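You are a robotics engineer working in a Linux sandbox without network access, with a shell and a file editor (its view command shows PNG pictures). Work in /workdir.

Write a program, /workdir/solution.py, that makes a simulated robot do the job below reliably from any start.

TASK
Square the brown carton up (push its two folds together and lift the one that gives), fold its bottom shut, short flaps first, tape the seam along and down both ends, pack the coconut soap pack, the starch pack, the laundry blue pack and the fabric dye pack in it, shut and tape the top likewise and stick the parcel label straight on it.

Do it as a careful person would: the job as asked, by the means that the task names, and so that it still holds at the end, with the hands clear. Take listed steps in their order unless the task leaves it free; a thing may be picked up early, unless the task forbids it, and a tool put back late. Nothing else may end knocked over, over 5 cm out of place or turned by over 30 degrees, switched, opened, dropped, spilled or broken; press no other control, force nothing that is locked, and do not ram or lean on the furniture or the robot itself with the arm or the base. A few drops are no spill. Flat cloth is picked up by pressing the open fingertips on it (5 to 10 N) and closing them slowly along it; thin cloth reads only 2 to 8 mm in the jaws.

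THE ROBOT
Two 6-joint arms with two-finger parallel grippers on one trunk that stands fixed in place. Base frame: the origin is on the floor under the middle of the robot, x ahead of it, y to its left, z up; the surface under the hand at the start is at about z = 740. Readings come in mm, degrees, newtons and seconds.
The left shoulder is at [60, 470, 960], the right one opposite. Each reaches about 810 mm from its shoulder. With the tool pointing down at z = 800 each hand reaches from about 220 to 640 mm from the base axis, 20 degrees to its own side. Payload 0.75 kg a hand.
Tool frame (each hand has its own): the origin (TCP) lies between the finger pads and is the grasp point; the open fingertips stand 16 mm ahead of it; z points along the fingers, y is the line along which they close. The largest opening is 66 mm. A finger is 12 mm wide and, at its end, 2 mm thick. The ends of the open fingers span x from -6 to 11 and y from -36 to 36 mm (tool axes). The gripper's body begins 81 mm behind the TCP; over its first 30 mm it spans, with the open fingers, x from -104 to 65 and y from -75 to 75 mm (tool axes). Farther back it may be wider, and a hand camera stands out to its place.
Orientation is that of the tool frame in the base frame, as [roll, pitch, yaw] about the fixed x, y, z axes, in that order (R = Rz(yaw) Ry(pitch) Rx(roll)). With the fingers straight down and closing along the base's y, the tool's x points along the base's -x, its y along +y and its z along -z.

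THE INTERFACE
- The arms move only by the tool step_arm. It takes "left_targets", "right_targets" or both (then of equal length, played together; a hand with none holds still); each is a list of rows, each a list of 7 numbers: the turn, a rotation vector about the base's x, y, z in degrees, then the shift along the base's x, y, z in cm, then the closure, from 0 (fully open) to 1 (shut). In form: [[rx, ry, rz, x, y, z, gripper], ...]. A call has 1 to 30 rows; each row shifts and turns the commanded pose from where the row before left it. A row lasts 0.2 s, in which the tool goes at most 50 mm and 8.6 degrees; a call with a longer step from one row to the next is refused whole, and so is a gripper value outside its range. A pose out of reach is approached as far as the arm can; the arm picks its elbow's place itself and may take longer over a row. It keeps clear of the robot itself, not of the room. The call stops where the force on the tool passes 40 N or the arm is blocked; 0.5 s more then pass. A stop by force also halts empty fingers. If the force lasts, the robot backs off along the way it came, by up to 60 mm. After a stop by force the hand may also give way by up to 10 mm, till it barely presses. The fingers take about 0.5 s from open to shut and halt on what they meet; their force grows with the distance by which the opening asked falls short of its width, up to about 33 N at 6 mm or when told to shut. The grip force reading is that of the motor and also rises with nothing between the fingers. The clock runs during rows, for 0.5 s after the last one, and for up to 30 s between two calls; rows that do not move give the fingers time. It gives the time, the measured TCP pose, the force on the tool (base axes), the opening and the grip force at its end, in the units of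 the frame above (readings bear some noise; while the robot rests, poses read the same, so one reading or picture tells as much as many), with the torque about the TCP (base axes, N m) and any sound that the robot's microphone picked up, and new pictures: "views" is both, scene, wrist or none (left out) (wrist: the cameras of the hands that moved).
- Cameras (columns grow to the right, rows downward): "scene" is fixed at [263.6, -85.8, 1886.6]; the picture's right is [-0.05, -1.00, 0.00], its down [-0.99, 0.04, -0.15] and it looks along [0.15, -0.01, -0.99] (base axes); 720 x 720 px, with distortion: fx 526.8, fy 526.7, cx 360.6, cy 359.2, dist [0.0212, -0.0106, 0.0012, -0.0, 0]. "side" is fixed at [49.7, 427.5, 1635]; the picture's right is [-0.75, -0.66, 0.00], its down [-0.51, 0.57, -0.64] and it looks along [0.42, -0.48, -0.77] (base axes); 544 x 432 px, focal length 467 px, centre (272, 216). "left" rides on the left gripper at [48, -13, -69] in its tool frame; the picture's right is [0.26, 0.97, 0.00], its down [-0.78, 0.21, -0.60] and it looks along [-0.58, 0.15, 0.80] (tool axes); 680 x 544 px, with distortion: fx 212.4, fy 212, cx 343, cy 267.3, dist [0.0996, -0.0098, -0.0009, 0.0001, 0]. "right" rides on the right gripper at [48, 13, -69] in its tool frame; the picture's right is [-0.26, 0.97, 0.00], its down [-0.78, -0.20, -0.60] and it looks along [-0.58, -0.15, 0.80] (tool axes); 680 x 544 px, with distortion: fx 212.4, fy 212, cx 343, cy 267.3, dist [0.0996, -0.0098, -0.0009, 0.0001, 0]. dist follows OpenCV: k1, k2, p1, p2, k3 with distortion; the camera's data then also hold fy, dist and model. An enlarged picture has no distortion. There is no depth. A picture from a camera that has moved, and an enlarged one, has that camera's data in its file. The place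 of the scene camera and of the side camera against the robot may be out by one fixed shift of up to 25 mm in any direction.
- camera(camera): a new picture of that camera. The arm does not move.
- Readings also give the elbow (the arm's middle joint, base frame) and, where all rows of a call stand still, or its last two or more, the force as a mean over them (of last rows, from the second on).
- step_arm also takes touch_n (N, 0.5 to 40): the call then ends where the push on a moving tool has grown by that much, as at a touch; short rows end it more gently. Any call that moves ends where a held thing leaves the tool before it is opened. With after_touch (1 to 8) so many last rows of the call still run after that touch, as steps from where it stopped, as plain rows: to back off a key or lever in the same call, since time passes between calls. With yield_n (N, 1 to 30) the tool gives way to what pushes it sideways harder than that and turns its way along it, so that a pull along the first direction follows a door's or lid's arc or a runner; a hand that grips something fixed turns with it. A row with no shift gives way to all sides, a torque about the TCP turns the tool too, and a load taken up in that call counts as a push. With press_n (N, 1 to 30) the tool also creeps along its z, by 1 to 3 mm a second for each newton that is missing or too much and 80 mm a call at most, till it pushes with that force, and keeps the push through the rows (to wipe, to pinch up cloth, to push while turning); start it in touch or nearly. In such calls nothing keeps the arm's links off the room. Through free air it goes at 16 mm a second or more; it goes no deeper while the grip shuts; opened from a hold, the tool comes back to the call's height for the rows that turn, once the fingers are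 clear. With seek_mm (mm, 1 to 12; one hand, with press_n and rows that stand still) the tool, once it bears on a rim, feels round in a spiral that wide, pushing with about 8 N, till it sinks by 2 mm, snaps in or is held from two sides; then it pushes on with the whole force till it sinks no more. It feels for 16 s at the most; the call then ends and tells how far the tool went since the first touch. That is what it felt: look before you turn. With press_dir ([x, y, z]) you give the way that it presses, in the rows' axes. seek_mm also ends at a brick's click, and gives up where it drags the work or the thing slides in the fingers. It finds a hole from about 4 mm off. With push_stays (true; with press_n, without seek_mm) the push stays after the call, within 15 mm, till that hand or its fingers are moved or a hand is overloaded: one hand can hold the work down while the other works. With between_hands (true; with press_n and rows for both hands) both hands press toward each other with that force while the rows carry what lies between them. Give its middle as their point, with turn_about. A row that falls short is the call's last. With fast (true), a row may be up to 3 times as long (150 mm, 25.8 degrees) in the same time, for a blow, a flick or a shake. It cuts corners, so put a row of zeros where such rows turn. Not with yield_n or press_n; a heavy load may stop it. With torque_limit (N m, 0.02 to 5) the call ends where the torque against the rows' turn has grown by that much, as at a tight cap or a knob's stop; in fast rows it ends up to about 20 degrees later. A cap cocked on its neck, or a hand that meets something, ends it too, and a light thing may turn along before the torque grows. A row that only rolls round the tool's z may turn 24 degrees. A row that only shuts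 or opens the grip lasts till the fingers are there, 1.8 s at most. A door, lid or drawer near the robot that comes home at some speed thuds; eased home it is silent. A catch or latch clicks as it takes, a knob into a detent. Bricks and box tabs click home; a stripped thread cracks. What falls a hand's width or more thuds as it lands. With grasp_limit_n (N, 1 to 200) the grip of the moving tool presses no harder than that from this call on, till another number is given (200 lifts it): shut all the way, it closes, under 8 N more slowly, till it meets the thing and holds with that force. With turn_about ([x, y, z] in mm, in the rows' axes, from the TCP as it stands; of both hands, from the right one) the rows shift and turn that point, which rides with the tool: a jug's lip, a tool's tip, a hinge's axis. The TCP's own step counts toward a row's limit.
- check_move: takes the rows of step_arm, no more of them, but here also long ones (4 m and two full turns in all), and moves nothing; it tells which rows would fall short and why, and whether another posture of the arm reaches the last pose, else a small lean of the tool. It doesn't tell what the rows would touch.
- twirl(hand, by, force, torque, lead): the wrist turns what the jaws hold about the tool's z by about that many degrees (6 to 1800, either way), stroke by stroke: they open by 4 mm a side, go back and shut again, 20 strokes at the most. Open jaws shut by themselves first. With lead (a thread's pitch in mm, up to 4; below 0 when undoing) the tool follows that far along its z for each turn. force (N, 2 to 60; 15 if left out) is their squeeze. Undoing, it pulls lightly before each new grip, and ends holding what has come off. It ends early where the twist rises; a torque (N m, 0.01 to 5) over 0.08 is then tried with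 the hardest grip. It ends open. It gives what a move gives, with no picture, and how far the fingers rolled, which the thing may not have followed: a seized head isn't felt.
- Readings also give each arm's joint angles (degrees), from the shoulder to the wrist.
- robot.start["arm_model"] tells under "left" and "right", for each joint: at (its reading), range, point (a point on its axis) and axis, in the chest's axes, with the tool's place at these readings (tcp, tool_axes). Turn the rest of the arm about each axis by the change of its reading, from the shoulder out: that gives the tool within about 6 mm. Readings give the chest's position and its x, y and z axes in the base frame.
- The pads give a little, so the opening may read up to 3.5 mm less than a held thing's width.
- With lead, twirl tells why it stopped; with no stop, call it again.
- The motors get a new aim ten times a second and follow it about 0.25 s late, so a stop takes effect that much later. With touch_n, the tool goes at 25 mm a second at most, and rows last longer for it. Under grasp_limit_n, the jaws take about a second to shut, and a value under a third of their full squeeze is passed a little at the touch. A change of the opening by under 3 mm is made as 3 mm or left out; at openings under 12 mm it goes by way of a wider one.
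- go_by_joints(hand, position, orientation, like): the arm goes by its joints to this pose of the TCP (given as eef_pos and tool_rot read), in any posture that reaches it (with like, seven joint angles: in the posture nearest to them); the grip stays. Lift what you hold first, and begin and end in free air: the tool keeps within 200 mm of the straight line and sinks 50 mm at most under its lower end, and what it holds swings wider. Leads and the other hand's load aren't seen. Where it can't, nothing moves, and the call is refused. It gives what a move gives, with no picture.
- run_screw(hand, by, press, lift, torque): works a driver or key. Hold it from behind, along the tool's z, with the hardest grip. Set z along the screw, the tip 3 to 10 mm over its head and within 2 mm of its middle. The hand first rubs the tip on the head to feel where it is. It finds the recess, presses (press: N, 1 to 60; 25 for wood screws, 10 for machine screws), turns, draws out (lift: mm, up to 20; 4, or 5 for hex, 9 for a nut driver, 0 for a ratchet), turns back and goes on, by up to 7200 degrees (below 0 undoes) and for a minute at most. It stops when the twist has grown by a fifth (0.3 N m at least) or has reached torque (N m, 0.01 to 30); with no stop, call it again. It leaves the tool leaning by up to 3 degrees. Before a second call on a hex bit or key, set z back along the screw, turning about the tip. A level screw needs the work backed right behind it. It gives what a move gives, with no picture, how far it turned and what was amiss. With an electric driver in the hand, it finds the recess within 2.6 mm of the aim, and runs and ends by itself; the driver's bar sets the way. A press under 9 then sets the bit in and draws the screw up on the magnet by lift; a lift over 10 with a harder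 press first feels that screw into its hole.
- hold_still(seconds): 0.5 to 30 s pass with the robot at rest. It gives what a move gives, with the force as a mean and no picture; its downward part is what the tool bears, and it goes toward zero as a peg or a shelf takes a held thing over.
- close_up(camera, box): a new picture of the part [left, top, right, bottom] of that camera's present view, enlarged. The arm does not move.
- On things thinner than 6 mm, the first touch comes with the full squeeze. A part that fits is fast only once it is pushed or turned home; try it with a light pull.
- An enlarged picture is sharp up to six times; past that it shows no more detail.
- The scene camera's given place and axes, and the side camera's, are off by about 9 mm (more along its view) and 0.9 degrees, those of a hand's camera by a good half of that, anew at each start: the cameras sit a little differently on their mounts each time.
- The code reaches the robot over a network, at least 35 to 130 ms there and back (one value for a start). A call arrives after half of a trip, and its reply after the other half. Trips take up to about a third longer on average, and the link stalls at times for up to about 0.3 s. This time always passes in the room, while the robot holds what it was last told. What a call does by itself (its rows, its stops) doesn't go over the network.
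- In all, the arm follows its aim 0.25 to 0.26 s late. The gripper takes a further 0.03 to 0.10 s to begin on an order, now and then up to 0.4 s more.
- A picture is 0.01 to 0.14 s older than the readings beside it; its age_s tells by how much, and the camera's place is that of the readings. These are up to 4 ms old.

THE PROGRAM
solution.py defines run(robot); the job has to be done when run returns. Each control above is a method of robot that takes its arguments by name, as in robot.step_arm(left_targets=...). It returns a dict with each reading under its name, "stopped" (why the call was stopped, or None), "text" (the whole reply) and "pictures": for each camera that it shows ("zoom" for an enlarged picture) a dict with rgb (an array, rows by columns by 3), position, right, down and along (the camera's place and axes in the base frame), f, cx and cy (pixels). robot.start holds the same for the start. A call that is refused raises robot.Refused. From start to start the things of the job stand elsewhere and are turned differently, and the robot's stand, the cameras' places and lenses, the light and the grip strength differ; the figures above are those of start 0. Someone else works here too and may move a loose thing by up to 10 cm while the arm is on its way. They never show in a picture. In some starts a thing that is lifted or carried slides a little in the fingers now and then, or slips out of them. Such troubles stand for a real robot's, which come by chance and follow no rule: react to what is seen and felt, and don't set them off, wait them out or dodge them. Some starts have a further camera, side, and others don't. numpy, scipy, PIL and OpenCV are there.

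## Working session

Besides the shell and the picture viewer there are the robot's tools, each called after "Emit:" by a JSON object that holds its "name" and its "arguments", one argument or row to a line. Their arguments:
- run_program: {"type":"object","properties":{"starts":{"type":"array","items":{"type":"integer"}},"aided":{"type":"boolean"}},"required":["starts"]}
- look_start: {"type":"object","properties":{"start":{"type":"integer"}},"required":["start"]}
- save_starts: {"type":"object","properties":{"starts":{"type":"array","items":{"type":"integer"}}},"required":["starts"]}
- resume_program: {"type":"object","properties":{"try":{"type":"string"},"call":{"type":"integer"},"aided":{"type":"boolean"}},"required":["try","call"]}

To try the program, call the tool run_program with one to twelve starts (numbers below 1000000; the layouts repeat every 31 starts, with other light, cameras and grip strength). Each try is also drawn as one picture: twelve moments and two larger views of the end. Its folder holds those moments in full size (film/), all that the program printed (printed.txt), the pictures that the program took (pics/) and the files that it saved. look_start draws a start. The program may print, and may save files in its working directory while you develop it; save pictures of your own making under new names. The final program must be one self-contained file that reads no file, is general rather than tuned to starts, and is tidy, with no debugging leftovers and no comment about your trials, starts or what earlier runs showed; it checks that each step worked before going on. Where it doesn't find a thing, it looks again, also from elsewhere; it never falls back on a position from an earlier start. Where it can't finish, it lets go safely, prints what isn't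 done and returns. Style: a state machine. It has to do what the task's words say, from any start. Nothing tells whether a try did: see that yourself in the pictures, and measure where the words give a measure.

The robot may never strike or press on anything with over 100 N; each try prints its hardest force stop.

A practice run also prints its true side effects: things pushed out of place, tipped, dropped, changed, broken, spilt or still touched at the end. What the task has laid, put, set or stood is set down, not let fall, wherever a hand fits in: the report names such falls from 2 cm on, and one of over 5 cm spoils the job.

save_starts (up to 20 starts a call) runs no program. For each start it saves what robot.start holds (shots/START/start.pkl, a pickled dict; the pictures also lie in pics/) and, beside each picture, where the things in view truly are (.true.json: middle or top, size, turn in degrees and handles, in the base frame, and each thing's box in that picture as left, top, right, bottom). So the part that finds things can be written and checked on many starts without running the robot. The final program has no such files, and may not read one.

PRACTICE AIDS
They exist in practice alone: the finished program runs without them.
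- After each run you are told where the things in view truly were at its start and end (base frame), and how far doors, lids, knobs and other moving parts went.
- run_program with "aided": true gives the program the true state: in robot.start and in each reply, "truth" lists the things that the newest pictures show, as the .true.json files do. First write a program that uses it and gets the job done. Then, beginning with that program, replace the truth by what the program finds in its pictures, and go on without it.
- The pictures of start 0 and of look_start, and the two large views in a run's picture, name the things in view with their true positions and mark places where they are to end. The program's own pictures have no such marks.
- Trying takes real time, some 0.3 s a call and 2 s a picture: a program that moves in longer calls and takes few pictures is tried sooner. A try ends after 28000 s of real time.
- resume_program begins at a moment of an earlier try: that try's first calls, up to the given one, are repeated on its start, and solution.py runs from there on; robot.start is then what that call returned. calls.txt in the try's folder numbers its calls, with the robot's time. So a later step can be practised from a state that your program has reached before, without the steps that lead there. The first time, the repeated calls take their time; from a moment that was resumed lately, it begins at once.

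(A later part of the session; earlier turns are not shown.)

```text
truly, parts that move: brown carton back bottom flap turns from 90 (shut) to 0 (open) degrees: 0 at the start, -7.7 to 90.7 on the way, 90 at the end; brown carton front bottom flap turns from 90 (shut) to 0 (open) degrees: 0 at the start, -1.5 to 90.5 on the way, 90 at the end; brown carton left bottom flap turns from 90 (shut) to 0 (open) degrees: 0 at the start, 0 to 162.5 on the way, 89.7 at the end; brown carton back wall turns from 90 (shut) to 0 (open) degrees: 178 at the start, 45 to 178 on the way, 89.5 at the end; brown carton left wall turns from 90 (shut) to 0 (open) degrees: 2 at the start, 2 to 135 on the way, 90.5 at the end; brown carton back top flap turns from 90 (shut) to 0 (open) degrees: 0 at the start, -73 to 90.6 on the way, 90.3 at the end; brown carton left top flap turns from 90 (shut) to 0 (open) degrees: 0 at the start, 0 to 136.8 on the way, 90 at the end; brown carton front top flap turns from 90 (shut) to 0 (open) degrees: 0 at the start, -64 to 90.6 on the way, 90.3 at the end
fetch_pack: stopped in row 6 (left hand): the held thing left the tool; the commanded pose is now the measured one.

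start 61: the program ran to its end; ended at 967 s after 502 calls; force stops 0; side effects: none; picture: runs/066_start61/film.png
truly, at the start (base frame, mm): brown carton middle [472.0, 40.0, 742.0], turned -88.0 degrees; coconut soap pack middle [578.0, 283.0, 762.0], turned 142.0 degrees; brown carton inside top [427.0, 39.0, 818.0], turned -88.0 degrees; starch pack middle [632.0, 353.0, 761.0], turned 142.0 degrees; laundry blue pack middle [477.0, 362.0, 759.0], turned 142.0 degrees; fabric dye pack middle [531.0, 431.0, 758.0], turned 142.0 degrees; parcel label middle [445.0, -459.0, 815.0], turned -103.0 degrees; brown carton back bottom flap middle [388.0, -113.0, 751.0], turned to 0.0 degrees (shut 90.0, open 0.0); brown carton front bottom flap middle [383.0, 37.0, 742.0], turned to 0.0 degrees (shut 90.0, open 0.0); brown carton left bottom flap middle [385.0, 72.0, 748.0], turned to 0.0 degrees (shut 90.0, open 0.0); brown carton back wall middle [477.0, -110.0, 751.0], turned to 178.0 degrees (shut 90.0, open 0.0); brown carton left wall middle [470.0, 75.0, 748.0], turned to 2.0 degrees (shut 90.0, open 0.0); goods tray middle [555.0, 357.0, 745.0], turned 52.0 degrees; brown carton back top flap middle [565.0, -107.0, 751.0], turned to 0.0 degrees (shut 90.0, open 0.0); brown carton front top flap middle [560.0, 43.0, 742.0], turned to 0.0 degrees (shut 90.0, open 0.0); brown carton left top flap middle [555.0, 78.0, 748.0], turned to 0.0 degrees (shut 90.0, open 0.0)
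truly, at the end (base frame, mm): brown carton middle [339.0, -93.0, 792.0], turned 151.0 degrees; coconut soap pack middle [406.0, -87.0, 765.0], turned 154.0 degrees; brown carton inside top [377.0, -26.0, 748.0], turned 151.0 degrees; starch pack middle [439.0, -23.0, 764.0], turned 152.0 degrees; laundry blue pack middle [320.0, -29.0, 762.0], turned 151.0 degrees; fabric dye pack middle [350.0, 28.0, 761.0], turned 150.0 degrees; parcel label middle [391.0, -2.0, 845.0], turned 60.0 degrees; label feeder middle [471.0, -465.0, 777.0], turned -103.0 degrees; blue tape gun middle [518.0, -290.0, 769.0], turned -5.0 degrees; brown carton front top flap middle [358.0, -59.0, 843.0], turned to 90.3 degrees (shut 90.0, open 0.0); brown carton left top flap middle [441.0, -62.0, 839.0], turned to 90.0 degrees (shut 90.0, open 0.0); brown carton back top flap middle [396.0, 8.0, 843.0], turned to 90.3 degrees (shut 90.0, open 0.0); brown carton right top flap middle [313.0, 10.0, 839.0], turned to 90.0 degrees (shut 90.0, open 0.0); brown carton left wall middle [474.0, -81.0, 792.0], turned to 90.3 degrees (shut 90.0, open 0.0); brown carton back wall middle [415.0, 41.0, 792.0], turned to 89.7 degrees (shut 90.0, open 0.0); goods tray middle [555.0, 357.0, 745.0], turned 52.0 degrees
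truly, parts that move: brown carton back bottom flap turns from 90 (shut) to 0 (open) degrees: 0 at the start, -7.2 to 90.8 on the way, 90 at the end; brown carton front bottom flap turns from 90 (shut) to 0 (open) degrees: 0 at the start, -1.5 to 90.8 on the way, 90 at the end; brown carton left bottom flap turns from 90 (shut) to 0 (open) degrees: 0 at the start, 0 to 164.5 on the way, 89.7 at the end; brown carton back wall turns from 90 (shut) to 0 (open) degrees: 178 at the start, 45 to 178 on the way, 89.7 at the end; brown carton left wall turns from 90 (shut) to 0 (open) degrees: 2 at the start, 2 to 135 on the way, 90.3 at the end; brown carton back top flap turns from 90 (shut) to 0 (open) degrees: 0 at the start, -73.6 to 90.7 on the way, 90.3 at the end; brown carton front top flap turns from 90 (shut) to 0 (open) degrees: 0 at the start, -64.1 to 90.6 on the way, 90.3 at the end; brown carton left top flap turns from 90 (shut) to 0 (open) degrees: 0 at the start, 0 to 136.7 on the way, 90 at the end

start 62: the program ran to its end; ended at 1088 s after 554 calls; force stops 0; side effects: none; picture: runs/066_start62/film.png
truly, at the start (base frame, mm): brown carton middle [407.0, -59.0, 742.0], turned -99.0 degrees; coconut soap pack middle [347.0, 238.0, 762.0], turned 37.0 degrees; brown carton inside top [363.0, -53.0, 818.0], turned -99.0 degrees; starch pack middle [400.0, 168.0, 761.0], turned 37.0 degrees; laundry blue pack middle [449.0, 315.0, 759.0], turned 37.0 degrees; fabric dye pack middle [502.0, 245.0, 758.0], turned 37.0 degrees; parcel label middle [483.0, -575.0, 815.0], turned -115.0 degrees; brown carton back bottom flap middle [296.0, -194.0, 751.0], turned to 0.0 degrees (shut 90.0, open 0.0); brown carton back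 wall middle [384.0, -208.0, 751.0], turned to 178.0 degrees (shut 90.0, open 0.0); brown carton front bottom flap middle [319.0, -46.0, 742.0], turned to 0.0 degrees (shut 90.0, open 0.0); brown carton left bottom flap middle [328.0, -12.0, 748.0], turned to 0.0 degrees (shut 90.0, open 0.0); brown carton left wall middle [412.0, -25.0, 748.0], turned to 2.0 degrees (shut 90.0, open 0.0); brown carton back top flap middle [472.0, -221.0, 751.0], turned to 0.0 degrees (shut 90.0, open 0.0); brown carton front top flap middle [495.0, -73.0, 742.0], turned to 0.0 degrees (shut 90.0, open 0.0); brown carton left top flap middle [496.0, -38.0, 748.0], turned to 0.0 degrees (shut 90.0, open 0.0); goods tray middle [425.0, 241.0, 745.0], turned -53.0 degrees
truly, at the end (base frame, mm): brown carton middle [342.0, -110.0, 792.0], turned 154.0 degrees; coconut soap pack middle [409.0, -97.0, 765.0], turned -25.0 degrees; brown carton inside top [376.0, -41.0, 748.0], turned 154.0 degrees; starch pack middle [438.0, -35.0, 764.0], turned 157.0 degrees; laundry blue pack middle [323.0, -49.0, 762.0], turned -25.0 degrees; fabric dye pack middle [351.0, 9.0, 761.0], turned -27.0 degrees; parcel label middle [385.0, -13.0, 845.0], turned -116.0 degrees; blue tape gun middle [477.0, -412.0, 769.0], turned -6.0 degrees; label feeder middle [506.0, -586.0, 777.0], turned -115.0 degrees; goods tray middle [425.0, 241.0, 745.0], turned -53.0 degrees; brown carton front top flap middle [359.0, -76.0, 843.0], turned to 90.3 degrees (shut 90.0, open 0.0); brown carton back top flap middle [395.0, -7.0, 843.0], turned to 90.3 degrees (shut 90.0, open 0.0); brown carton right top flap middle [311.0, -9.0, 839.0], turned to 90.2 degrees (shut 90.0, open 0.0); brown carton left top flap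 middle [443.0, -74.0, 839.0], turned to 90.0 degrees (shut 90.0, open 0.0); brown carton back wall middle [412.0, 27.0, 792.0], turned to 89.5 degrees (shut 90.0, open 0.0); brown carton left wall middle [477.0, -91.0, 792.0], turned to 90.5 degrees (shut 90.0, open 0.0)
truly, parts that move: brown carton back bottom flap turns from 90 (shut) to 0 (open) degrees: 0 at the start, -7.1 to 90.9 on the way, 90 at the end; brown carton back wall turns from 90 (shut) to 0 (open) degrees: 178 at the start, 45 to 178 on the way, 89.5 at the end; brown carton front bottom flap turns from 90 (shut) to 0 (open) degrees: 0 at the start, -1.5 to 90.8 on the way, 90 at the end; brown carton left bottom flap turns from 90 (shut) to 0 (open) degrees: 0 at the start, 0 to 162.3 on the way, 89.7 at the end; brown carton left wall turns from 90 (shut) to 0 (open) degrees: 2 at the start, 2 to 135 on the way, 90.5 at the end; brown carton back top flap turns from 90 (shut) to 0 (open) degrees: 0 at the start, -75.5 to 90.7 on the way, 90.3 at the end; brown carton front top flap turns from 90 (shut) to 0 (open) degrees: 0 at the start, -65.6 to 90.7 on the way, 90.3 at the end; brown carton left top flap turns from 90 (shut) to 0 (open) degrees: 0 at the start, 0 to 136.7 on the way, 90 at the end
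fetch_pack: the fabric dye pack is not in the fingers.
fetch_gun: stopped in row 10 (right hand): the held thing left the tool; the commanded pose is now the measured one.

start 63: the program ran to its end; ended at 538 s after 272 calls; force stops 1, the hardest at 42 N; side effects: none; picture: runs/066_start63/film.png
truly, at the start (base frame, mm): brown carton middle [471.0, -69.0, 742.0], turned -98.0 degrees; coconut soap pack middle [592.0, 258.0, 762.0], turned -145.0 degrees; brown carton inside top [427.0, -63.0, 818.0], turned -98.0 degrees; starch pack middle [541.0, 330.0, 761.0], turned -145.0 degrees; laundry blue pack middle [487.0, 184.0, 759.0], turned -145.0 degrees; fabric dye pack middle [436.0, 256.0, 758.0], turned -145.0 degrees; parcel label middle [486.0, -620.0, 815.0], turned -89.0 degrees; brown carton back bottom flap middle [362.0, -205.0, 751.0], turned to 0.0 degrees (shut 90.0, open 0.0); goods tray middle [514.0, 257.0, 745.0], turned 125.0 degrees; brown carton left bottom flap middle [392.0, -22.0, 748.0], turned to 0.0 degrees (shut 90.0, open 0.0); brown carton front bottom flap middle [383.0, -56.0, 742.0], turned to 0.0 degrees (shut 90.0, open 0.0); brown carton back wall middle [449.0, -217.0, 751.0], turned to 178.0 degrees (shut 90.0, open 0.0); brown carton left wall middle [476.0, -34.0, 748.0], turned to 2.0 degrees (shut 90.0, open 0.0); brown carton back top flap middle [537.0, -230.0, 751.0], turned to 0.0 degrees (shut 90.0, open 0.0); brown carton left top flap middle [560.0, -46.0, 748.0], turned to 0.0 degrees (shut 90.0, open 0.0); brown carton front top flap middle [559.0, -82.0, 742.0], turned to 0.0 degrees (shut 90.0, open 0.0)
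truly, at the end (base frame, mm): brown carton middle [356.0, -79.0, 742.0], turned 19.0 degrees; coconut soap pack middle [592.0, 258.0, 762.0], turned -145.0 degrees; brown carton inside top [371.0, -121.0, 818.0], turned 19.0 degrees; starch pack middle [541.0, 330.0, 761.0], turned -145.0 degrees; laundry blue pack middle [487.0, 184.0, 759.0], turned -145.0 degrees; fabric dye pack middle [436.0, 256.0, 758.0], turned -145.0 degrees; parcel label middle [486.0, -620.0, 815.0], turned -89.0 degrees; brown carton back bottom flap middle [370.0, -128.0, 857.0], turned to 90.6 degrees (shut 90.0, open 0.0); blue tape gun middle [489.0, -405.0, 769.0], turned 16.0 degrees; brown carton left bottom flap middle [299.0, -144.0, 819.0], turned to 97.5 degrees (shut 90.0, open 0.0); brown carton back wall middle [354.0, -80.0, 895.0], turned to 89.0 degrees (shut 90.0, open 0.0); brown carton left wall middle [249.0, -117.0, 819.0], turned to 91.0 degrees (shut 90.0, open 0.0); brown carton front bottom flap middle [373.0, -127.0, 780.0], turned to 90.8 degrees (shut 90.0, open 0.0); brown carton back top flap middle [324.0, 3.0, 896.0], turned to -0.4 degrees (shut 90.0, open 0.0); brown carton right bottom flap middle [438.0, -93.0, 818.0], turned to 100.4 degrees (shut 90.0, open 0.0); label feeder middle [512.0, -619.0, 777.0], turned -89.0 degrees
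truly, parts that move: brown carton back bottom flap turns from 90 (shut) to 0 (open) degrees: 0 at the start, -7.4 to 91 on the way, 90.6 at the end; brown carton left bottom flap turns from 90 (shut) to 0 (open) degrees: 0 at the start, 0 to 163.2 on the way, 97.5 at the end; brown carton front bottom flap turns from 90 (shut) to 0 (open) degrees: 0 at the start, -1.5 to 91 on the way, 90.8 at the end; brown carton back wall turns from 90 (shut) to 0 (open) degrees: 178 at the start, 45 to 178 on the way, 89 at the end; brown carton left wall turns from 90 (shut) to 0 (open) degrees: 2 at the start, 2 to 135 on the way, 91 at the end; brown carton back top flap turns from 90 (shut) to 0 (open) degrees: 0 at the start, -1.4 to 2.3 on the way, -0.4 at the end; brown carton left top flap turns from 90 (shut) to 0 (open) degrees: 0 at the start, -0.1 to 7 on the way, -0.1 at the end; brown carton front top flap turns from 90 (shut) to 0 (open) degrees: 0 at the start, -2.9 to 21 on the way, 16.2 at the end
spread_flaps: stopped in row 19 (right hand): the force on the tool passed its limit at 42 N (the readings are from after the stop); the commanded pose is now the measured one.
spread_flaps: the carton can't be made out.
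spread_flaps: the right arm can't reach [ 362. -100.  952.].
spread_flaps: the right arm can't reach [ 362. -100.  952.].

start 64: the program ran to its end; ended at 977 s after 490 calls; force stops 0; side effects: none; picture: runs/066_start64/film.png
truly, at the start (base frame, mm): brown carton middle [475.0, 11.0, 742.0], turned -94.0 degrees; coconut soap pack middle [490.0, 284.0, 762.0], turned 84.0 degrees; brown carton inside top [430.0, 14.0, 818.0], turned -94.0 degrees; starch pack middle [577.0, 275.0, 761.0], turned 84.0 degrees; laundry blue pack middle [503.0, 411.0, 759.0], turned 84.0 degrees; fabric dye pack middle [590.0, 402.0, 758.0], turned 84.0 degrees; parcel label middle [526.0, -507.0, 815.0], turned -119.0 degrees; brown carton back bottom flap middle [375.0, -133.0, 751.0], turned to 0.0 degrees (shut 90.0, open 0.0); brown carton front bottom flap middle [386.0, 17.0, 742.0], turned to 0.0 degrees (shut 90.0, open 0.0); brown carton left bottom flap middle [393.0, 52.0, 748.0], turned to 0.0 degrees (shut 90.0, open 0.0); brown carton back wall middle [464.0, -139.0, 751.0], turned to 178.0 degrees (shut 90.0, open 0.0); goods tray middle [540.0, 343.0, 745.0], turned -6.0 degrees; brown carton left wall middle [477.0, 46.0, 748.0], turned to 2.0 degrees (shut 90.0, open 0.0); brown carton left top flap middle [562.0, 40.0, 748.0], turned to 0.0 degrees (shut 90.0, open 0.0); brown carton back top flap middle [553.0, -145.0, 751.0], turned to 0.0 degrees (shut 90.0, open 0.0); brown carton front top flap middle [563.0, 4.0, 742.0], turned to 0.0 degrees (shut 90.0, open 0.0)
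truly, at the end (base frame, mm): brown carton middle [331.0, -85.0, 792.0], turned 150.0 degrees; coconut soap pack middle [396.0, -77.0, 765.0], turned -27.0 degrees; brown carton inside top [369.0, -19.0, 748.0], turned 150.0 degrees; starch pack middle [430.0, -16.0, 764.0], turned 153.0 degrees; laundry blue pack middle [312.0, -22.0, 762.0], turned -30.0 degrees; fabric dye pack middle [345.0, 34.0, 761.0], turned 151.0 degrees; parcel label middle [383.0, 7.0, 845.0], turned -119.0 degrees; blue tape gun middle [497.0, -319.0, 769.0], turned -10.0 degrees; label feeder middle [549.0, -519.0, 777.0], turned -119.0 degrees; brown carton front top flap middle [350.0, -52.0, 843.0], turned to 90.3 degrees (shut 90.0, open 0.0); brown carton left top flap middle [434.0, -55.0, 839.0], turned to 90.0 degrees (shut 90.0, open 0.0); brown carton back top flap middle [389.0, 14.0, 843.0], turned to 90.3 degrees (shut 90.0, open 0.0); brown carton right top flap middle [305.0, 17.0, 839.0], turned to 90.0 degrees (shut 90.0, open 0.0); brown carton left wall middle [467.0, -74.0, 792.0], turned to 90.5 degrees (shut 90.0, open 0.0); goods tray middle [540.0, 343.0, 745.0], turned -6.0 degrees; brown carton back wall middle [408.0, 48.0, 792.0], turned to 89.5 degrees (shut 90.0, open 0.0)
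truly, parts that move: brown carton back bottom flap turns from 90 (shut) to 0 (open) degrees: 0 at the start, -7 to 90.7 on the way, 90 at the end; brown carton front bottom flap turns from 90 (shut) to 0 (open) degrees: 0 at the start, -1.5 to 90.7 on the way, 90 at the end; brown carton left bottom flap turns from 90 (shut) to 0 (open) degrees: 0 at the start, 0 to 163.4 on the way, 89.7 at the end; brown carton back wall turns from 90 (shut) to 0 (open) degrees: 178 at the start, 45 to 178 on the way, 89.5 at the end; brown carton left wall turns from 90 (shut) to 0 (open) degrees: 2 at the start, 2 to 135 on the way, 90.5 at the end; brown carton left top flap turns from 90 (shut) to 0 (open) degrees: 0 at the start, 0 to 136.8 on the way, 90 at the end; brown carton back top flap turns from 90 (shut) to 0 (open) degrees: 0 at the start, -75.1 to 90.6 on the way, 90.3 at the end; brown carton front top flap turns from 90 (shut) to 0 (open) degrees: 0 at the start, -66.7 to 90.7 on the way, 90.3 at the end

start 65: the program ran to its end; ended at 727 s after 387 calls; force stops 4, the hardest at 42 N; side effects: none; picture: runs/066_start65/film.png
truly, at the start (base frame, mm): brown carton middle [416.0, -8.0, 742.0], turned -86.0 degrees; coconut soap pack middle [645.0, 218.0, 762.0], turned -168.0 degrees; brown carton inside top [372.0, -11.0, 818.0], turned -86.0 degrees; starch pack middle [627.0, 304.0, 761.0], turned -168.0 degrees; laundry blue pack middle [520.0, 191.0, 759.0], turned -168.0 degrees; fabric dye pack middle [501.0, 277.0, 758.0], turned -168.0 degrees; parcel label middle [451.0, -530.0, 815.0], turned -76.0 degrees; brown carton back bottom flap middle [338.0, -164.0, 751.0], turned to 0.0 degrees (shut 90.0, open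 0.0); brown carton front bottom flap middle [327.0, -14.0, 742.0], turned to 0.0 degrees (shut 90.0, open 0.0); brown carton back wall middle [427.0, -157.0, 751.0], turned to 178.0 degrees (shut 90.0, open 0.0); brown carton left bottom flap middle [329.0, 21.0, 748.0], turned to 0.0 degrees (shut 90.0, open 0.0); brown carton left wall middle [414.0, 27.0, 748.0], turned to 2.0 degrees (shut 90.0, open 0.0); goods tray middle [573.0, 247.0, 745.0], turned 102.0 degrees; brown carton back top flap middle [515.0, -151.0, 751.0], turned to 0.0 degrees (shut 90.0, open 0.0); brown carton front top flap middle [505.0, -2.0, 742.0], turned to 0.0 degrees (shut 90.0, open 0.0); brown carton left top flap middle [498.0, 33.0, 748.0], turned to 0.0 degrees (shut 90.0, open 0.0)
truly, at the end (base frame, mm): brown carton middle [346.0, -56.0, 866.0], turned -37.0 degrees; coconut soap pack middle [645.0, 218.0, 762.0], turned -168.0 degrees; brown carton inside top [392.0, 5.0, 911.0], turned -37.0 degrees; starch pack middle [627.0, 304.0, 761.0], turned -168.0 degrees; laundry blue pack middle [520.0, 191.0, 759.0], turned -168.0 degrees; fabric dye pack middle [501.0, 277.0, 758.0], turned -168.0 degrees; parcel label middle [451.0, -530.0, 815.0], turned -76.0 degrees; blue tape gun middle [368.0, -369.0, 769.0], turned -7.0 degrees; brown carton left bottom flap middle [332.0, 51.0, 907.0], turned to 99.7 degrees (shut 90.0, open 0.0); brown carton back bottom flap middle [413.0, 38.0, 917.0], turned to 90.7 degrees (shut 90.0, open 0.0); label feeder middle [476.0, -524.0, 777.0], turned -76.0 degrees; brown carton left wall middle [301.0, 73.0, 866.0], turned to 91.0 degrees (shut 90.0, open 0.0); brown carton back wall middle [436.0, 69.0, 866.0], turned to 89.0 degrees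 (shut 90.0, open 0.0); brown carton front bottom flap middle [369.0, -26.0, 916.0], turned to 90.6 degrees (shut 90.0, open 0.0); brown carton right bottom flap middle [450.0, -38.0, 909.0], turned to 95.5 degrees (shut 90.0, open 0.0); brown carton right wall middle [481.0, -60.0, 866.0], turned to 91.0 degrees (shut 90.0, open 0.0)
truly, parts that move: brown carton back bottom flap turns from 90 (shut) to 0 (open) degrees: 0 at the start, -7.2 to 91 on the way, 90.7 at the end; brown carton front bottom flap turns from 90 (shut) to 0 (open) degrees: 0 at the start, -1.5 to 90.7 on the way, 90.6 at the end; brown carton back wall turns from 90 (shut) to 0 (open) degrees: 178 at the start, 45 to 178 on the way, 89 at the end; brown carton left bottom flap turns from 90 (shut) to 0 (open) degrees: 0 at the start, 0 to 164.8 on the way, 99.7 at the end; brown carton left wall turns from 90 (shut) to 0 (open) degrees: 2 at the start, 2 to 135 on the way, 91 at the end; brown carton back top flap turns from 90 (shut) to 0 (open) degrees: 0 at the start, -1.9 to 2.3 on the way, 0.4 at the end; brown carton front top flap turns from 90 (shut) to 0 (open) degrees: 0 at the start, -0.7 to 16.5 on the way, 7.2 at the end; brown carton left top flap turns from 90 (shut) to 0 (open) degrees: 0 at the start, 0 to 0.3 on the way, 0.3 at the end
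clear_seam: the tape was not laid and cut in one piece.
spread_flaps: stopped in row 18 (right hand): the force on the tool passed its limit at 42 N (the readings are from after the stop); the commanded pose is now the measured one.
spread_flaps: stopped in row 19 (right hand): the force on the tool passed its limit at 42 N (the readings are from after the stop); the commanded pose is now the measured one.
spread_flaps: stopped in row 19 (right hand): the force on the tool passed its limit at 41 N (the readings are from after the stop); the commanded pose is now the measured one.
spread_flaps: stopped in row 19 (right hand): the force on the tool passed its limit at 41 N (the readings are from after the stop); the commanded pose is now the measured one.

start 66: the program ran to its end; ended at 994 s after 517 calls; force stops 0; side effects: none; picture: runs/066_start66/film.png
truly, at the start (base frame, mm): brown carton middle [446.0, 40.0, 742.0], turned -90.0 degrees; coconut soap pack middle [499.0, 308.0, 762.0], turned 55.0 degrees; brown carton inside top [401.0, 40.0, 818.0], turned -90.0 degrees; starch pack middle [572.0, 259.0, 761.0], turned 55.0 degrees; laundry blue pack middle [572.0, 414.0, 759.0], turned 55.0 degrees; fabric dye pack middle [644.0, 364.0, 758.0], turned 55.0 degrees; parcel label middle [420.0, -472.0, 815.0], turned -90.0 degrees; brown carton back bottom flap middle [357.0, -110.0, 751.0], turned to 0.0 degrees (shut 90.0, open 0.0); brown carton front bottom flap middle [357.0, 40.0, 742.0], turned to 0.0 degrees (shut 90.0, open 0.0); brown carton back wall middle [446.0, -110.0, 751.0], turned to 178.0 degrees (shut 90.0, open 0.0); brown carton left bottom flap middle [361.0, 75.0, 748.0], turned to 0.0 degrees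 (shut 90.0, open 0.0); brown carton left wall middle [446.0, 75.0, 748.0], turned to 2.0 degrees (shut 90.0, open 0.0); goods tray middle [572.0, 336.0, 745.0], turned -35.0 degrees; brown carton back top flap middle [535.0, -110.0, 751.0], turned to 0.0 degrees (shut 90.0, open 0.0); brown carton front top flap middle [535.0, 40.0, 742.0], turned to 0.0 degrees (shut 90.0, open 0.0); brown carton left top flap middle [531.0, 75.0, 748.0], turned to 0.0 degrees (shut 90.0, open 0.0)
truly, at the end (base frame, mm): brown carton middle [336.0, -102.0, 792.0], turned 154.0 degrees; coconut soap pack middle [408.0, -89.0, 765.0], turned -24.0 degrees; brown carton inside top [369.0, -33.0, 748.0], turned 154.0 degrees; starch pack middle [434.0, -27.0, 764.0], turned -24.0 degrees; laundry blue pack middle [324.0, -50.0, 762.0], turned 154.0 degrees; fabric dye pack middle [343.0, 11.0, 761.0], turned 153.0 degrees; parcel label middle [378.0, -8.0, 845.0], turned -115.0 degrees; label feeder middle [446.0, -472.0, 777.0], turned -90.0 degrees; blue tape gun middle [457.0, -314.0, 769.0], turned 0.0 degrees; brown carton front top flap middle [352.0, -68.0, 843.0], turned to 90.2 degrees (shut 90.0, open 0.0); brown carton left top flap middle [436.0, -65.0, 839.0], turned to 90.0 degrees (shut 90.0, open 0.0); brown carton back top flap middle [388.0, 1.0, 843.0], turned to 90.3 degrees (shut 90.0, open 0.0); brown carton right top flap middle [303.0, -1.0, 839.0], turned to 90.0 degrees (shut 90.0, open 0.0); brown carton left wall middle [471.0, -82.0, 792.0], turned to 90.6 degrees (shut 90.0, open 0.0); brown carton back wall middle [404.0, 36.0, 792.0], turned to 89.4 degrees (shut 90.0, open 0.0); goods tray middle [576.0, 336.0, 745.0], turned -35.0 degrees
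truly, parts that move: brown carton back bottom flap turns from 90 (shut) to 0 (open) degrees: 0 at the start, -7.7 to 90.8 on the way, 90 at the end; brown carton front bottom flap turns from 90 (shut) to 0 (open) degrees: 0 at the start, -1.5 to 90.5 on the way, 90 at the end; brown carton back wall turns from 90 (shut) to 0 (open) degrees: 178 at the start, 45 to 178 on the way, 89.4 at the end; brown carton left bottom flap turns from 90 (shut) to 0 (open) degrees: 0 at the start, 0 to 162.9 on the way, 89.7 at the end; brown carton left wall turns from 90 (shut) to 0 (open) degrees: 2 at the start, 2 to 135 on the way, 90.6 at the end; brown carton back top flap turns from 90 (shut) to 0 (open) degrees: 0 at the start, -74.3 to 90.5 on the way, 90.3 at the end; brown carton front top flap turns from 90 (shut) to 0 (open) degrees: 0 at the start, -62.9 to 90.4 on the way, 90.2 at the end; brown carton left top flap turns from 90 (shut) to 0 (open) degrees: 0 at the start, 0 to 136.7 on the way, 90 at the end
fetch_pack: the laundry blue pack is not in the fingers.

start 67: the program ran to its end; ended at 1066 s after 543 calls; force stops 0; side effects: none; picture: runs/066_start67/film.png
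truly, at the start (base frame, mm): brown carton middle [453.0, 85.0, 742.0], turned -94.0 degrees; coconut soap pack middle [590.0, 357.0, 762.0], turned -153.0 degrees; brown carton inside top [408.0, 89.0, 818.0], turned -94.0 degrees; starch pack middle [550.0, 435.0, 761.0], turned -153.0 degrees; laundry blue pack middle [476.0, 299.0, 759.0], turned -153.0 degrees; fabric dye pack middle [436.0, 377.0, 758.0], turned -153.0 degrees; parcel label middle [483.0, -486.0, 815.0], turned -70.0 degrees; brown carton back bottom flap middle [353.0, -58.0, 751.0], turned to 0.0 degrees (shut 90.0, open 0.0); brown carton back wall middle [442.0, -64.0, 751.0], turned to 178.0 degrees (shut 90.0, open 0.0); brown carton front bottom flap middle [364.0, 92.0, 742.0], turned to 0.1 degrees (shut 90.0, open 0.0); brown carton left bottom flap middle [371.0, 127.0, 748.0], turned to 0.0 degrees (shut 90.0, open 0.0); brown carton left wall middle [455.0, 120.0, 748.0], turned to 2.0 degrees (shut 90.0, open 0.0); goods tray middle [513.0, 367.0, 745.0], turned 117.0 degrees; brown carton back top flap middle [530.0, -71.0, 751.0], turned to 0.0 degrees (shut 90.0, open 0.0); brown carton front top flap middle [541.0, 79.0, 742.0], turned to 0.1 degrees (shut 90.0, open 0.0); brown carton left top flap middle [540.0, 114.0, 748.0], turned to 0.0 degrees (shut 90.0, open 0.0)
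truly, at the end (base frame, mm): brown carton middle [329.0, -78.0, 792.0], turned 152.0 degrees; coconut soap pack middle [394.0, -65.0, 765.0], turned 153.0 degrees; starch pack middle [428.0, -7.0, 764.0], turned 153.0 degrees; laundry blue pack middle [311.0, -14.0, 762.0], turned 152.0 degrees; fabric dye pack middle [337.0, 44.0, 761.0], turned 153.0 degrees; parcel label middle [375.0, 23.0, 845.0], turned -116.0 degrees; blue tape gun middle [442.0, -283.0, 769.0], turned 2.0 degrees; label feeder middle [507.0, -476.0, 777.0], turned -70.0 degrees; brown carton front top flap middle [347.0, -44.0, 843.0], turned to 90.2 degrees (shut 90.0, open 0.0); brown carton back top flap middle [385.0, 24.0, 843.0], turned to 90.3 degrees (shut 90.0, open 0.0); brown carton right top flap middle [301.0, 24.0, 839.0], turned to 90.0 degrees (shut 90.0, open 0.0); brown carton left top flap middle [431.0, -44.0, 839.0], turned to 90.0 degrees (shut 90.0, open 0.0); brown carton back wall middle [403.0, 57.0, 792.0], turned to 89.6 degrees (shut 90.0, open 0.0); goods tray middle [513.0, 367.0, 745.0], turned 117.0 degrees; brown carton left wall middle [465.0, -63.0, 792.0], turned to 90.4 degrees (shut 90.0, open 0.0); brown carton right wall middle [267.0, 43.0, 792.0], turned to 90.4 degrees (shut 90.0, open 0.0)
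truly, parts that move: brown carton back bottom flap turns from 90 (shut) to 0 (open) degrees: 0 at the start, -7.8 to 90.7 on the way, 90 at the end; brown carton back wall turns from 90 (shut) to 0 (open) degrees: 178 at the start, 45 to 178 on the way, 89.6 at the end; brown carton front bottom flap turns from 90 (shut) to 0 (open) degrees: 0.1 at the start, -1.5 to 90.6 on the way, 90 at the end; brown carton left bottom flap turns from 90 (shut) to 0 (open) degrees: 0 at the start, 0 to 164.3 on the way, 89.7 at the end; brown carton left wall turns from 90 (shut) to 0 (open) degrees: 2 at the start, 2 to 135 on the way, 90.4 at the end; brown carton back top flap turns from 90 (shut) to 0 (open) degrees: 0 at the start, -74.6 to 90.7 on the way, 90.3 at the end; brown carton front top flap turns from 90 (shut) to 0 (open) degrees: 0.1 at the start, -65.1 to 90.7 on the way, 90.2 at the end; brown carton left top flap turns from 90 (shut) to 0 (open) degrees: 0 at the start, 0 to 136.7 on the way, 90 at the end
fetch_pack: stopped in row 8 (left hand): the held thing left the tool; the commanded pose is now the measured one.
fetch_pack: stopped in row 6 (left hand): the held thing left the tool; the commanded pose is now the measured one.

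start 68: the program ran to its end; ended at 971 s after 492 calls; force stops 0; side effects: none; picture: runs/066_start68/film.png
truly, at the start (base frame, mm): brown carton middle [423.0, 54.0, 742.0], turned -92.0 degrees; coconut soap pack middle [449.0, 403.0, 762.0], turned -6.0 degrees; brown carton inside top [378.0, 55.0, 818.0], turned -92.0 degrees; starch pack middle [441.0, 315.0, 761.0], turned -6.0 degrees; laundry blue pack middle [577.0, 390.0, 759.0], turned -6.0 degrees; fabric dye pack middle [568.0, 303.0, 758.0], turned -6.0 degrees; parcel label middle [380.0, -461.0, 815.0], turned -112.0 degrees; goods tray middle [509.0, 353.0, 745.0], turned -96.0 degrees; brown carton left bottom flap middle [339.0, 91.0, 748.0], turned to 0.0 degrees (shut 90.0, open 0.0); brown carton left wall middle [424.0, 89.0, 748.0], turned to 2.0 degrees (shut 90.0, open 0.0); brown carton front bottom flap middle [334.0, 56.0, 742.0], turned to 0.0 degrees (shut 90.0, open 0.0); brown carton back bottom flap middle [330.0, -93.0, 751.0], turned to 0.0 degrees (shut 90.0, open 0.0); brown carton left top flap middle [509.0, 87.0, 748.0], turned to 0.0 degrees (shut 90.0, open 0.0); brown carton right bottom flap middle [333.0, -129.0, 744.0], turned to -0.0 degrees (shut 90.0, open 0.0); brown carton back wall middle [419.0, -96.0, 751.0], turned to 178.0 degrees (shut 90.0, open 0.0); brown carton front top flap middle [512.0, 51.0, 742.0], turned to 0.0 degrees (shut 90.0, open 0.0)
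truly, at the end (base frame, mm): brown carton middle [341.0, -87.0, 792.0], turned 149.0 degrees; coconut soap pack middle [410.0, -82.0, 765.0], turned -25.0 degrees; brown carton inside top [380.0, -21.0, 748.0], turned 149.0 degrees; starch pack middle [443.0, -20.0, 764.0], turned -33.0 degrees; laundry blue pack middle [325.0, -22.0, 762.0], turned -32.0 degrees; fabric dye pack middle [356.0, 33.0, 761.0], turned -31.0 degrees; parcel label middle [398.0, 2.0, 845.0], turned 60.0 degrees; label feeder middle [404.0, -471.0, 777.0], turned -112.0 degrees; blue tape gun middle [472.0, -298.0, 769.0], turned -6.0 degrees; brown carton front top flap middle [361.0, -54.0, 843.0], turned to 90.3 degrees (shut 90.0, open 0.0); brown carton left top flap middle [444.0, -58.0, 839.0], turned to 90.0 degrees (shut 90.0, open 0.0); brown carton back top flap middle [401.0, 12.0, 843.0], turned to 90.3 degrees (shut 90.0, open 0.0); brown carton right top flap middle [317.0, 16.0, 839.0], turned to 90.0 degrees (shut 90.0, open 0.0); goods tray middle [509.0, 353.0, 745.0], turned -96.0 degrees; brown carton back wall middle [420.0, 45.0, 792.0], turned to 89.8 degrees (shut 90.0, open 0.0); brown carton left wall middle [477.0, -78.0, 792.0], turned to 90.2 degrees (shut 90.0, open 0.0)
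truly, parts that move: brown carton left bottom flap turns from 90 (shut) to 0 (open) degrees: 0 at the start, 0 to 163.3 on the way, 89.7 at the end; brown carton left wall turns from 90 (shut) to 0 (open) degrees: 2 at the start, 2 to 135 on the way, 90.2 at the end; brown carton front bottom flap turns from 90 (shut) to 0 (open) degrees: 0 at the start, -1.5 to 91.1 on the way, 90 at the end; brown carton back bottom flap turns from 90 (shut) to 0 (open) degrees: 0 at the start, -6.4 to 91.3 on the way, 90 at the end; brown carton left top flap turns from 90 (shut) to 0 (open) degrees: 0 at the start, 0 to 136.7 on the way, 90 at the end; brown carton right bottom flap turns from 90 (shut) to 0 (open) degrees: -0 at the start, -0 to 165.9 on the way, 89.7 at the end; brown carton back wall turns from 90 (shut) to 0 (open) degrees: 178 at the start, 45 to 178 on the way, 89.8 at the end; brown carton front top flap turns from 90 (shut) to 0 (open) degrees: 0 at the start, -65.1 to 90.7 on the way, 90.3 at the end

start 69: the program ran to its end; ended at 995 s after 498 calls; force stops 0; side effects: none; picture: runs/066_start69/film.png
truly, at the start (base frame, mm): brown carton middle [472.0, 19.0, 742.0], turned -84.0 degrees; coconut soap pack middle [474.0, 427.0, 762.0], turned -64.0 degrees; brown carton inside top [428.0, 15.0, 818.0], turned -84.0 degrees; starch pack middle [395.0, 388.0, 761.0], turned -64.0 degrees; laundry blue pack middle [531.0, 312.0, 759.0], turned -64.0 degrees; fabric dye pack middle [452.0, 273.0, 758.0], turned -64.0 degrees; parcel label middle [477.0, -470.0, 815.0], turned -85.0 degrees; brown carton back bottom flap middle [399.0, -139.0, 751.0], turned to 0.0 degrees (shut 90.0, open 0.0); brown carton front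 bottom flap middle [384.0, 10.0, 742.0], turned to 0.0 degrees (shut 90.0, open 0.0); brown carton left bottom flap middle [384.0, 45.0, 748.0], turned to 0.0 degrees (shut 90.0, open 0.0); brown carton back wall middle [488.0, -130.0, 751.0], turned to 178.0 degrees (shut 90.0, open 0.0); brown carton left wall middle [469.0, 54.0, 748.0], turned to 2.0 degrees (shut 90.0, open 0.0); goods tray middle [463.0, 350.0, 745.0], turned -154.0 degrees; brown carton left top flap middle [553.0, 63.0, 748.0], turned to 0.0 degrees (shut 90.0, open 0.0); brown carton back top flap middle [576.0, -121.0, 751.0], turned to 0.0 degrees (shut 90.0, open 0.0); brown carton front top flap middle [561.0, 29.0, 742.0], turned to 0.0 degrees (shut 90.0, open 0.0)
truly, at the end (base frame, mm): brown carton middle [332.0, -78.0, 792.0], turned 150.0 degrees; coconut soap pack middle [400.0, -68.0, 765.0], turned -28.0 degrees; brown carton inside top [370.0, -12.0, 748.0], turned 150.0 degrees; starch pack middle [430.0, -8.0, 764.0], turned -30.0 degrees; laundry blue pack middle [311.0, -14.0, 762.0], turned -32.0 degrees; fabric dye pack middle [347.0, 44.0, 761.0], turned -31.0 degrees; parcel label middle [379.0, 19.0, 845.0], turned -121.0 degrees; label feeder middle [504.0, -469.0, 777.0], turned -85.0 degrees; blue tape gun middle [507.0, -307.0, 769.0], turned 1.0 degrees; brown carton front top flap middle [350.0, -45.0, 843.0], turned to 90.3 degrees (shut 90.0, open 0.0); brown carton back top flap middle [390.0, 22.0, 843.0], turned to 90.3 degrees (shut 90.0, open 0.0); goods tray middle [463.0, 350.0, 745.0], turned -154.0 degrees; brown carton right top flap middle [306.0, 25.0, 839.0], turned to 90.0 degrees (shut 90.0, open 0.0); brown carton left top flap middle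 [434.0, -48.0, 839.0], turned to 90.0 degrees (shut 90.0, open 0.0); brown carton back wall middle [408.0, 55.0, 792.0], turned to 89.7 degrees (shut 90.0, open 0.0); brown carton left wall middle [467.0, -67.0, 792.0], turned to 90.3 degrees (shut 90.0, open 0.0)
truly, parts that move: brown carton back bottom flap turns from 90 (shut) to 0 (open) degrees: 0 at the start, -7 to 91.1 on the way, 90 at the end; brown carton front bottom flap turns from 90 (shut) to 0 (open) degrees: 0 at the start, -1.5 to 91 on the way, 90 at the end; brown carton left bottom flap turns from 90 (shut) to 0 (open) degrees: 0 at the start, 0 to 163 on the way, 89.7 at the end; brown carton back wall turns from 90 (shut) to 0 (open) degrees: 178 at the start, 45 to 178 on the way, 89.7 at the end; brown carton left wall turns from 90 (shut) to 0 (open) degrees: 2 at the start, 2 to 135 on the way, 90.3 at the end; brown carton left top flap turns from 90 (shut) to 0 (open) degrees: 0 at the start, 0 to 136.7 on the way, 90 at the end; brown carton back top flap turns from 90 (shut) to 0 (open) degrees: 0 at the start, -76.6 to 90.8 on the way, 90.3 at the end; brown carton front top flap turns from 90 (shut) to 0 (open) degrees: 0 at the start, -64 to 90.8 on the way, 90.3 at the end
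```

```bash
cd /workdir; for s in 39 63 65 64 61; do echo "-- $s"; awk '/== turn_over/{p=1} /== spread_flaps/{p=0} p' runs/066_start$s/log.txt | grep -v "conf#.*XX" | cut -c1-130; done; grep -h "ENDS" runs/066_start*/log.txt | tr -d '\n' | sed 's/np.int64//g; s/ENDS//g'
```

```text
-- 39
== turn_over @383 t752
 conf#387 carton [382 -42] -33 [91 88 90 87 96] s0.92 d0.2 err [0.8 -0.2] 0.5 | bB91 bW89 fB90 lB99 lW91 rB96 rW91
#388 l p[431 31 868] e[-2 -9 32] F[-2 3 3] g36 r p[326 -122 836] e[-1 -1 0] F[-8 -5 5] g0
#392 l p[427 19 868] e[1 -9 32] F[5 15 0] g36 r p[334 -109 836] e[0 1 0] F[-13 -18 2] g0
#393 l p[426 15 914] e[1 -13 38] F[5 11 -3] g36 r p[333 -109 871] e[-2 1 -5] F[-7 -12 -15] g0
#395 l p[413 52 1007] e[1 -8 62] F[-9 19 7] g37 r p[338 -85 941] e[2 -2 -4] F[-10 -18 -3] g0
#396 l p[431 40 884] e[1 -13 46] F[2 13 4] g36 r p[342 -88 838] e[2 -3 0] F[-7 -10 2] g0
#397 l p[445 61 860] e[7 -4 37] F[-12 5 3] g36 r p[333 -92 834] e[1 5 11] F[8 9 -2] g0
#398 l p[456 74 989] e[10 -5 34] F[4 -1 -5] g36 r p[323 -111 956] e[-1 0 1] F[0 0 -8] g0
 see#402 carton [381 -32] -33 [91 -1 2 2 -2] s0.87 d0.2 err [0.2 2.4] 0.3 | bB91 bW89 fB90 lB98 rB95 rW91
-- 63
== turn_over @201 t425
 conf#205 carton [382 -36] -32 [91 88 86 89 86] s0.84 d0.2 err [-0.4 -1. ] 0.3 | bB91 bW89 fB91 lB100 lW91 rB102 rW91
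#206 l p[434 42 839] e[0 -3 3] F[3 -1 4] g36 r p[331 -117 834] e[1 0 -2] F[-7 -6 5] g0
#210 l p[425 34 833] e[-2 0 -3] F[16 12 -2] g36 r p[339 -105 838] e[1 0 2] F[-13 -20 6] g0
#211 l p[423 33 871] e[-4 -1 -5] F[7 16 -7] g36 r p[337 -106 876] e[-1 0 0] F[-7 -14 -10] g0
#213 l p[408 59 943] e[-4 0 -2] F[18 11 -6] g36 r p[335 -83 941] e[-1 -1 -4] F[-12 -18 0] g0
#214 l p[432 53 839] e[2 1 1] F[0 25 4] g36 r p[341 -81 855] e[1 4 17] F[-12 -21 21] g0
#215 l p[438 65 821] e[1 0 -2] F[-13 5 3] g36 r p[333 -97 825] e[1 0 2] F[8 6 -8] g0
#216 l p[446 78 953] e[0 -1 -2] F[-1 0 -6] g36 r p[326 -111 956] e[2 -1 1] F[-2 1 -8] g0
 see#220 carton [385 -17] -34 [92 0 1 1 1] s0.86 d0.2 err [0.3 -0.4] 0.3 | bB91 bW89 fB91 lB99 lW91 rB101 rW91
-- 65
== turn_over @300 t593
 conf#304 carton [382 -31] -32 [91 89 85 87 89] s0.82 d0.2 err [0.1 1.3] -0.2 | bB91 bW89 fB91 lB104 lW91 rB97 rW91
#305 l p[432 52 836] e[0 1 0] F[-6 5 4] g36 r p[330 -114 834] e[-2 0 -2] F[-6 -5 5] g0
#307 l p[423 38 833] e[-2 -1 -3] F[16 12 -1] g36 r p[338 -101 836] e[0 1 0] F[-14 -19 4] g0
#308 l p[421 38 871] e[-4 -1 -5] F[7 14 -7] g36 r p[336 -100 874] e[-2 1 -2] F[-9 -13 -10] g0
#310 l p[408 58 943] e[-4 -1 -2] F[21 8 -6] g36 r p[334 -81 940] e[-3 1 -5] F[-13 -19 0] g0
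#311 l p[427 49 839] e[-3 -4 1] F[-4 21 5] g36 r p[336 -84 836] e[-4 1 -2] F[-7 -12 6] g0
#312 l p[439 65 822] e[2 1 -1] F[-15 6 3] g36 r p[333 -97 823] e[0 0 0] F[8 6 -8] g0
#313 l p[446 79 954] e[0 0 -1] F[-1 0 -6] g36 r p[324 -109 956] e[0 1 1] F[-1 0 -7] g0
 see#317 carton [384 -14] -34 [91 -3 2 4 -2] s0.80 d0.2 err [0.1 2.7] -0.4 | bB91 bW89 fB91 lB100 lW91 rB96 rW91
-- 64
== turn_over @205 t423
 conf#209 carton [382 -37] -34 [92 87 97 88 86] s0.90 d0.2 err [-0. 0.8] 0.2 | bB91 bW88 fB91 lB100 lW92 rB99 rW92
#210 l p[438 40 842] e[2 -1 6] F[2 2 4] g36 r p[329 -116 836] e[2 2 0] F[-8 -6 6] g0
#214 l p[425 27 831] e[-3 -3 -5] F[9 15 -5] g36 r p[334 -106 836] e[0 0 0] F[-13 -19 3] g0
#215 l p[423 27 872] e[-5 -2 -4] F[22 5 -5] g36 r p[333 -107 876] e[-2 0 0] F[-11 -14 -10] g0
#217 l p[409 56 941] e[-3 -4 -4] F[24 3 -9] g36 r p[333 -83 945] e[-3 0 0] F[-15 -18 1] g0
#218 l p[427 49 837] e[-3 -4 -1] F[-7 22 5] g36 r p[340 -86 841] e[0 -1 3] F[-4 -10 4] g0
#219 l p[438 66 819] e[1 1 -4] F[-18 7 5] g36 r p[331 -98 825] e[-1 -1 2] F[9 8 -8] g0
#220 l p[446 79 951] e[-1 0 -4] F[-2 1 -7] g36 r p[322 -113 956] e[-2 -2 1] F[-2 1 -8] g0
 see#224 carton [386 -21] -34 [89 1 -1 2 0] s0.92 d0.2 err [0.2 0.3] -0.2 | bW88 lW92
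-- 61
== turn_over @206 t416
 conf#210 carton [378 -38] -35 [92 87 85 87 91] s0.92 d0.2 err [1.2 -0.3] -0.8 | bB91 bW89 fB91 lB101 lW91 rB98 rW91
#211 l p[433 39 843] e[0 -2 7] F[0 1 4] g36 r p[322 -116 836] e[0 0 0] F[-7 -6 5] g0
#215 l p[419 29 829] e[-6 -1 -7] F[16 12 -5] g36 r p[331 -104 835] e[1 1 -1] F[-13 -19 6] g0
#216 l p[420 28 869] e[-5 -2 -7] F[10 14 -7] g36 r p[330 -105 873] e[0 0 -3] F[-11 -15 -10] g0
#218 l p[409 58 939] e[-3 -2 -6] F[20 9 -10] g36 r p[334 -80 942] e[-2 2 -3] F[-16 -21 1] g0
#219 l p[425 50 837] e[-5 -3 -1] F[-4 21 5] g36 r p[339 -83 840] e[-1 2 2] F[-4 -9 5] g0
#220 l p[437 64 820] e[-1 -1 -3] F[-3 0 2] g36 r p[332 -95 824] e[0 2 1] F[9 8 -8] g0
#221 l p[446 79 952] e[0 0 -3] F[-1 0 -6] g36 r p[324 -110 955] e[0 0 0] F[-2 1 -8] g0
 see#225 carton [379 -16] -34 [91 0 0 1 3] s0.85 d0.2 err [-2.2 0.7] -0.6 | bW89 lW91 rW91
  [(63), (63)]  [(63), (71)]  [(63), (65)]  [(59), (61)]  [(79), (79)]  [(59), (65)]  [(79), (79)]  [(63), (77)]  [(79), (79)]  [(65), (61)]  [(79), (79)]  [(79), (79)]  [(65), (61)]  [(63), (61)]  [(79), (79)]  [(7), (59)]  [(63), (61)]  [(63), (63)]  [(79), (79)]  [(63), (71)]  [(79), (79)]  [(61), (79)]  [(79), (79)]  [(61), (79)]  [(79), (79)]
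```

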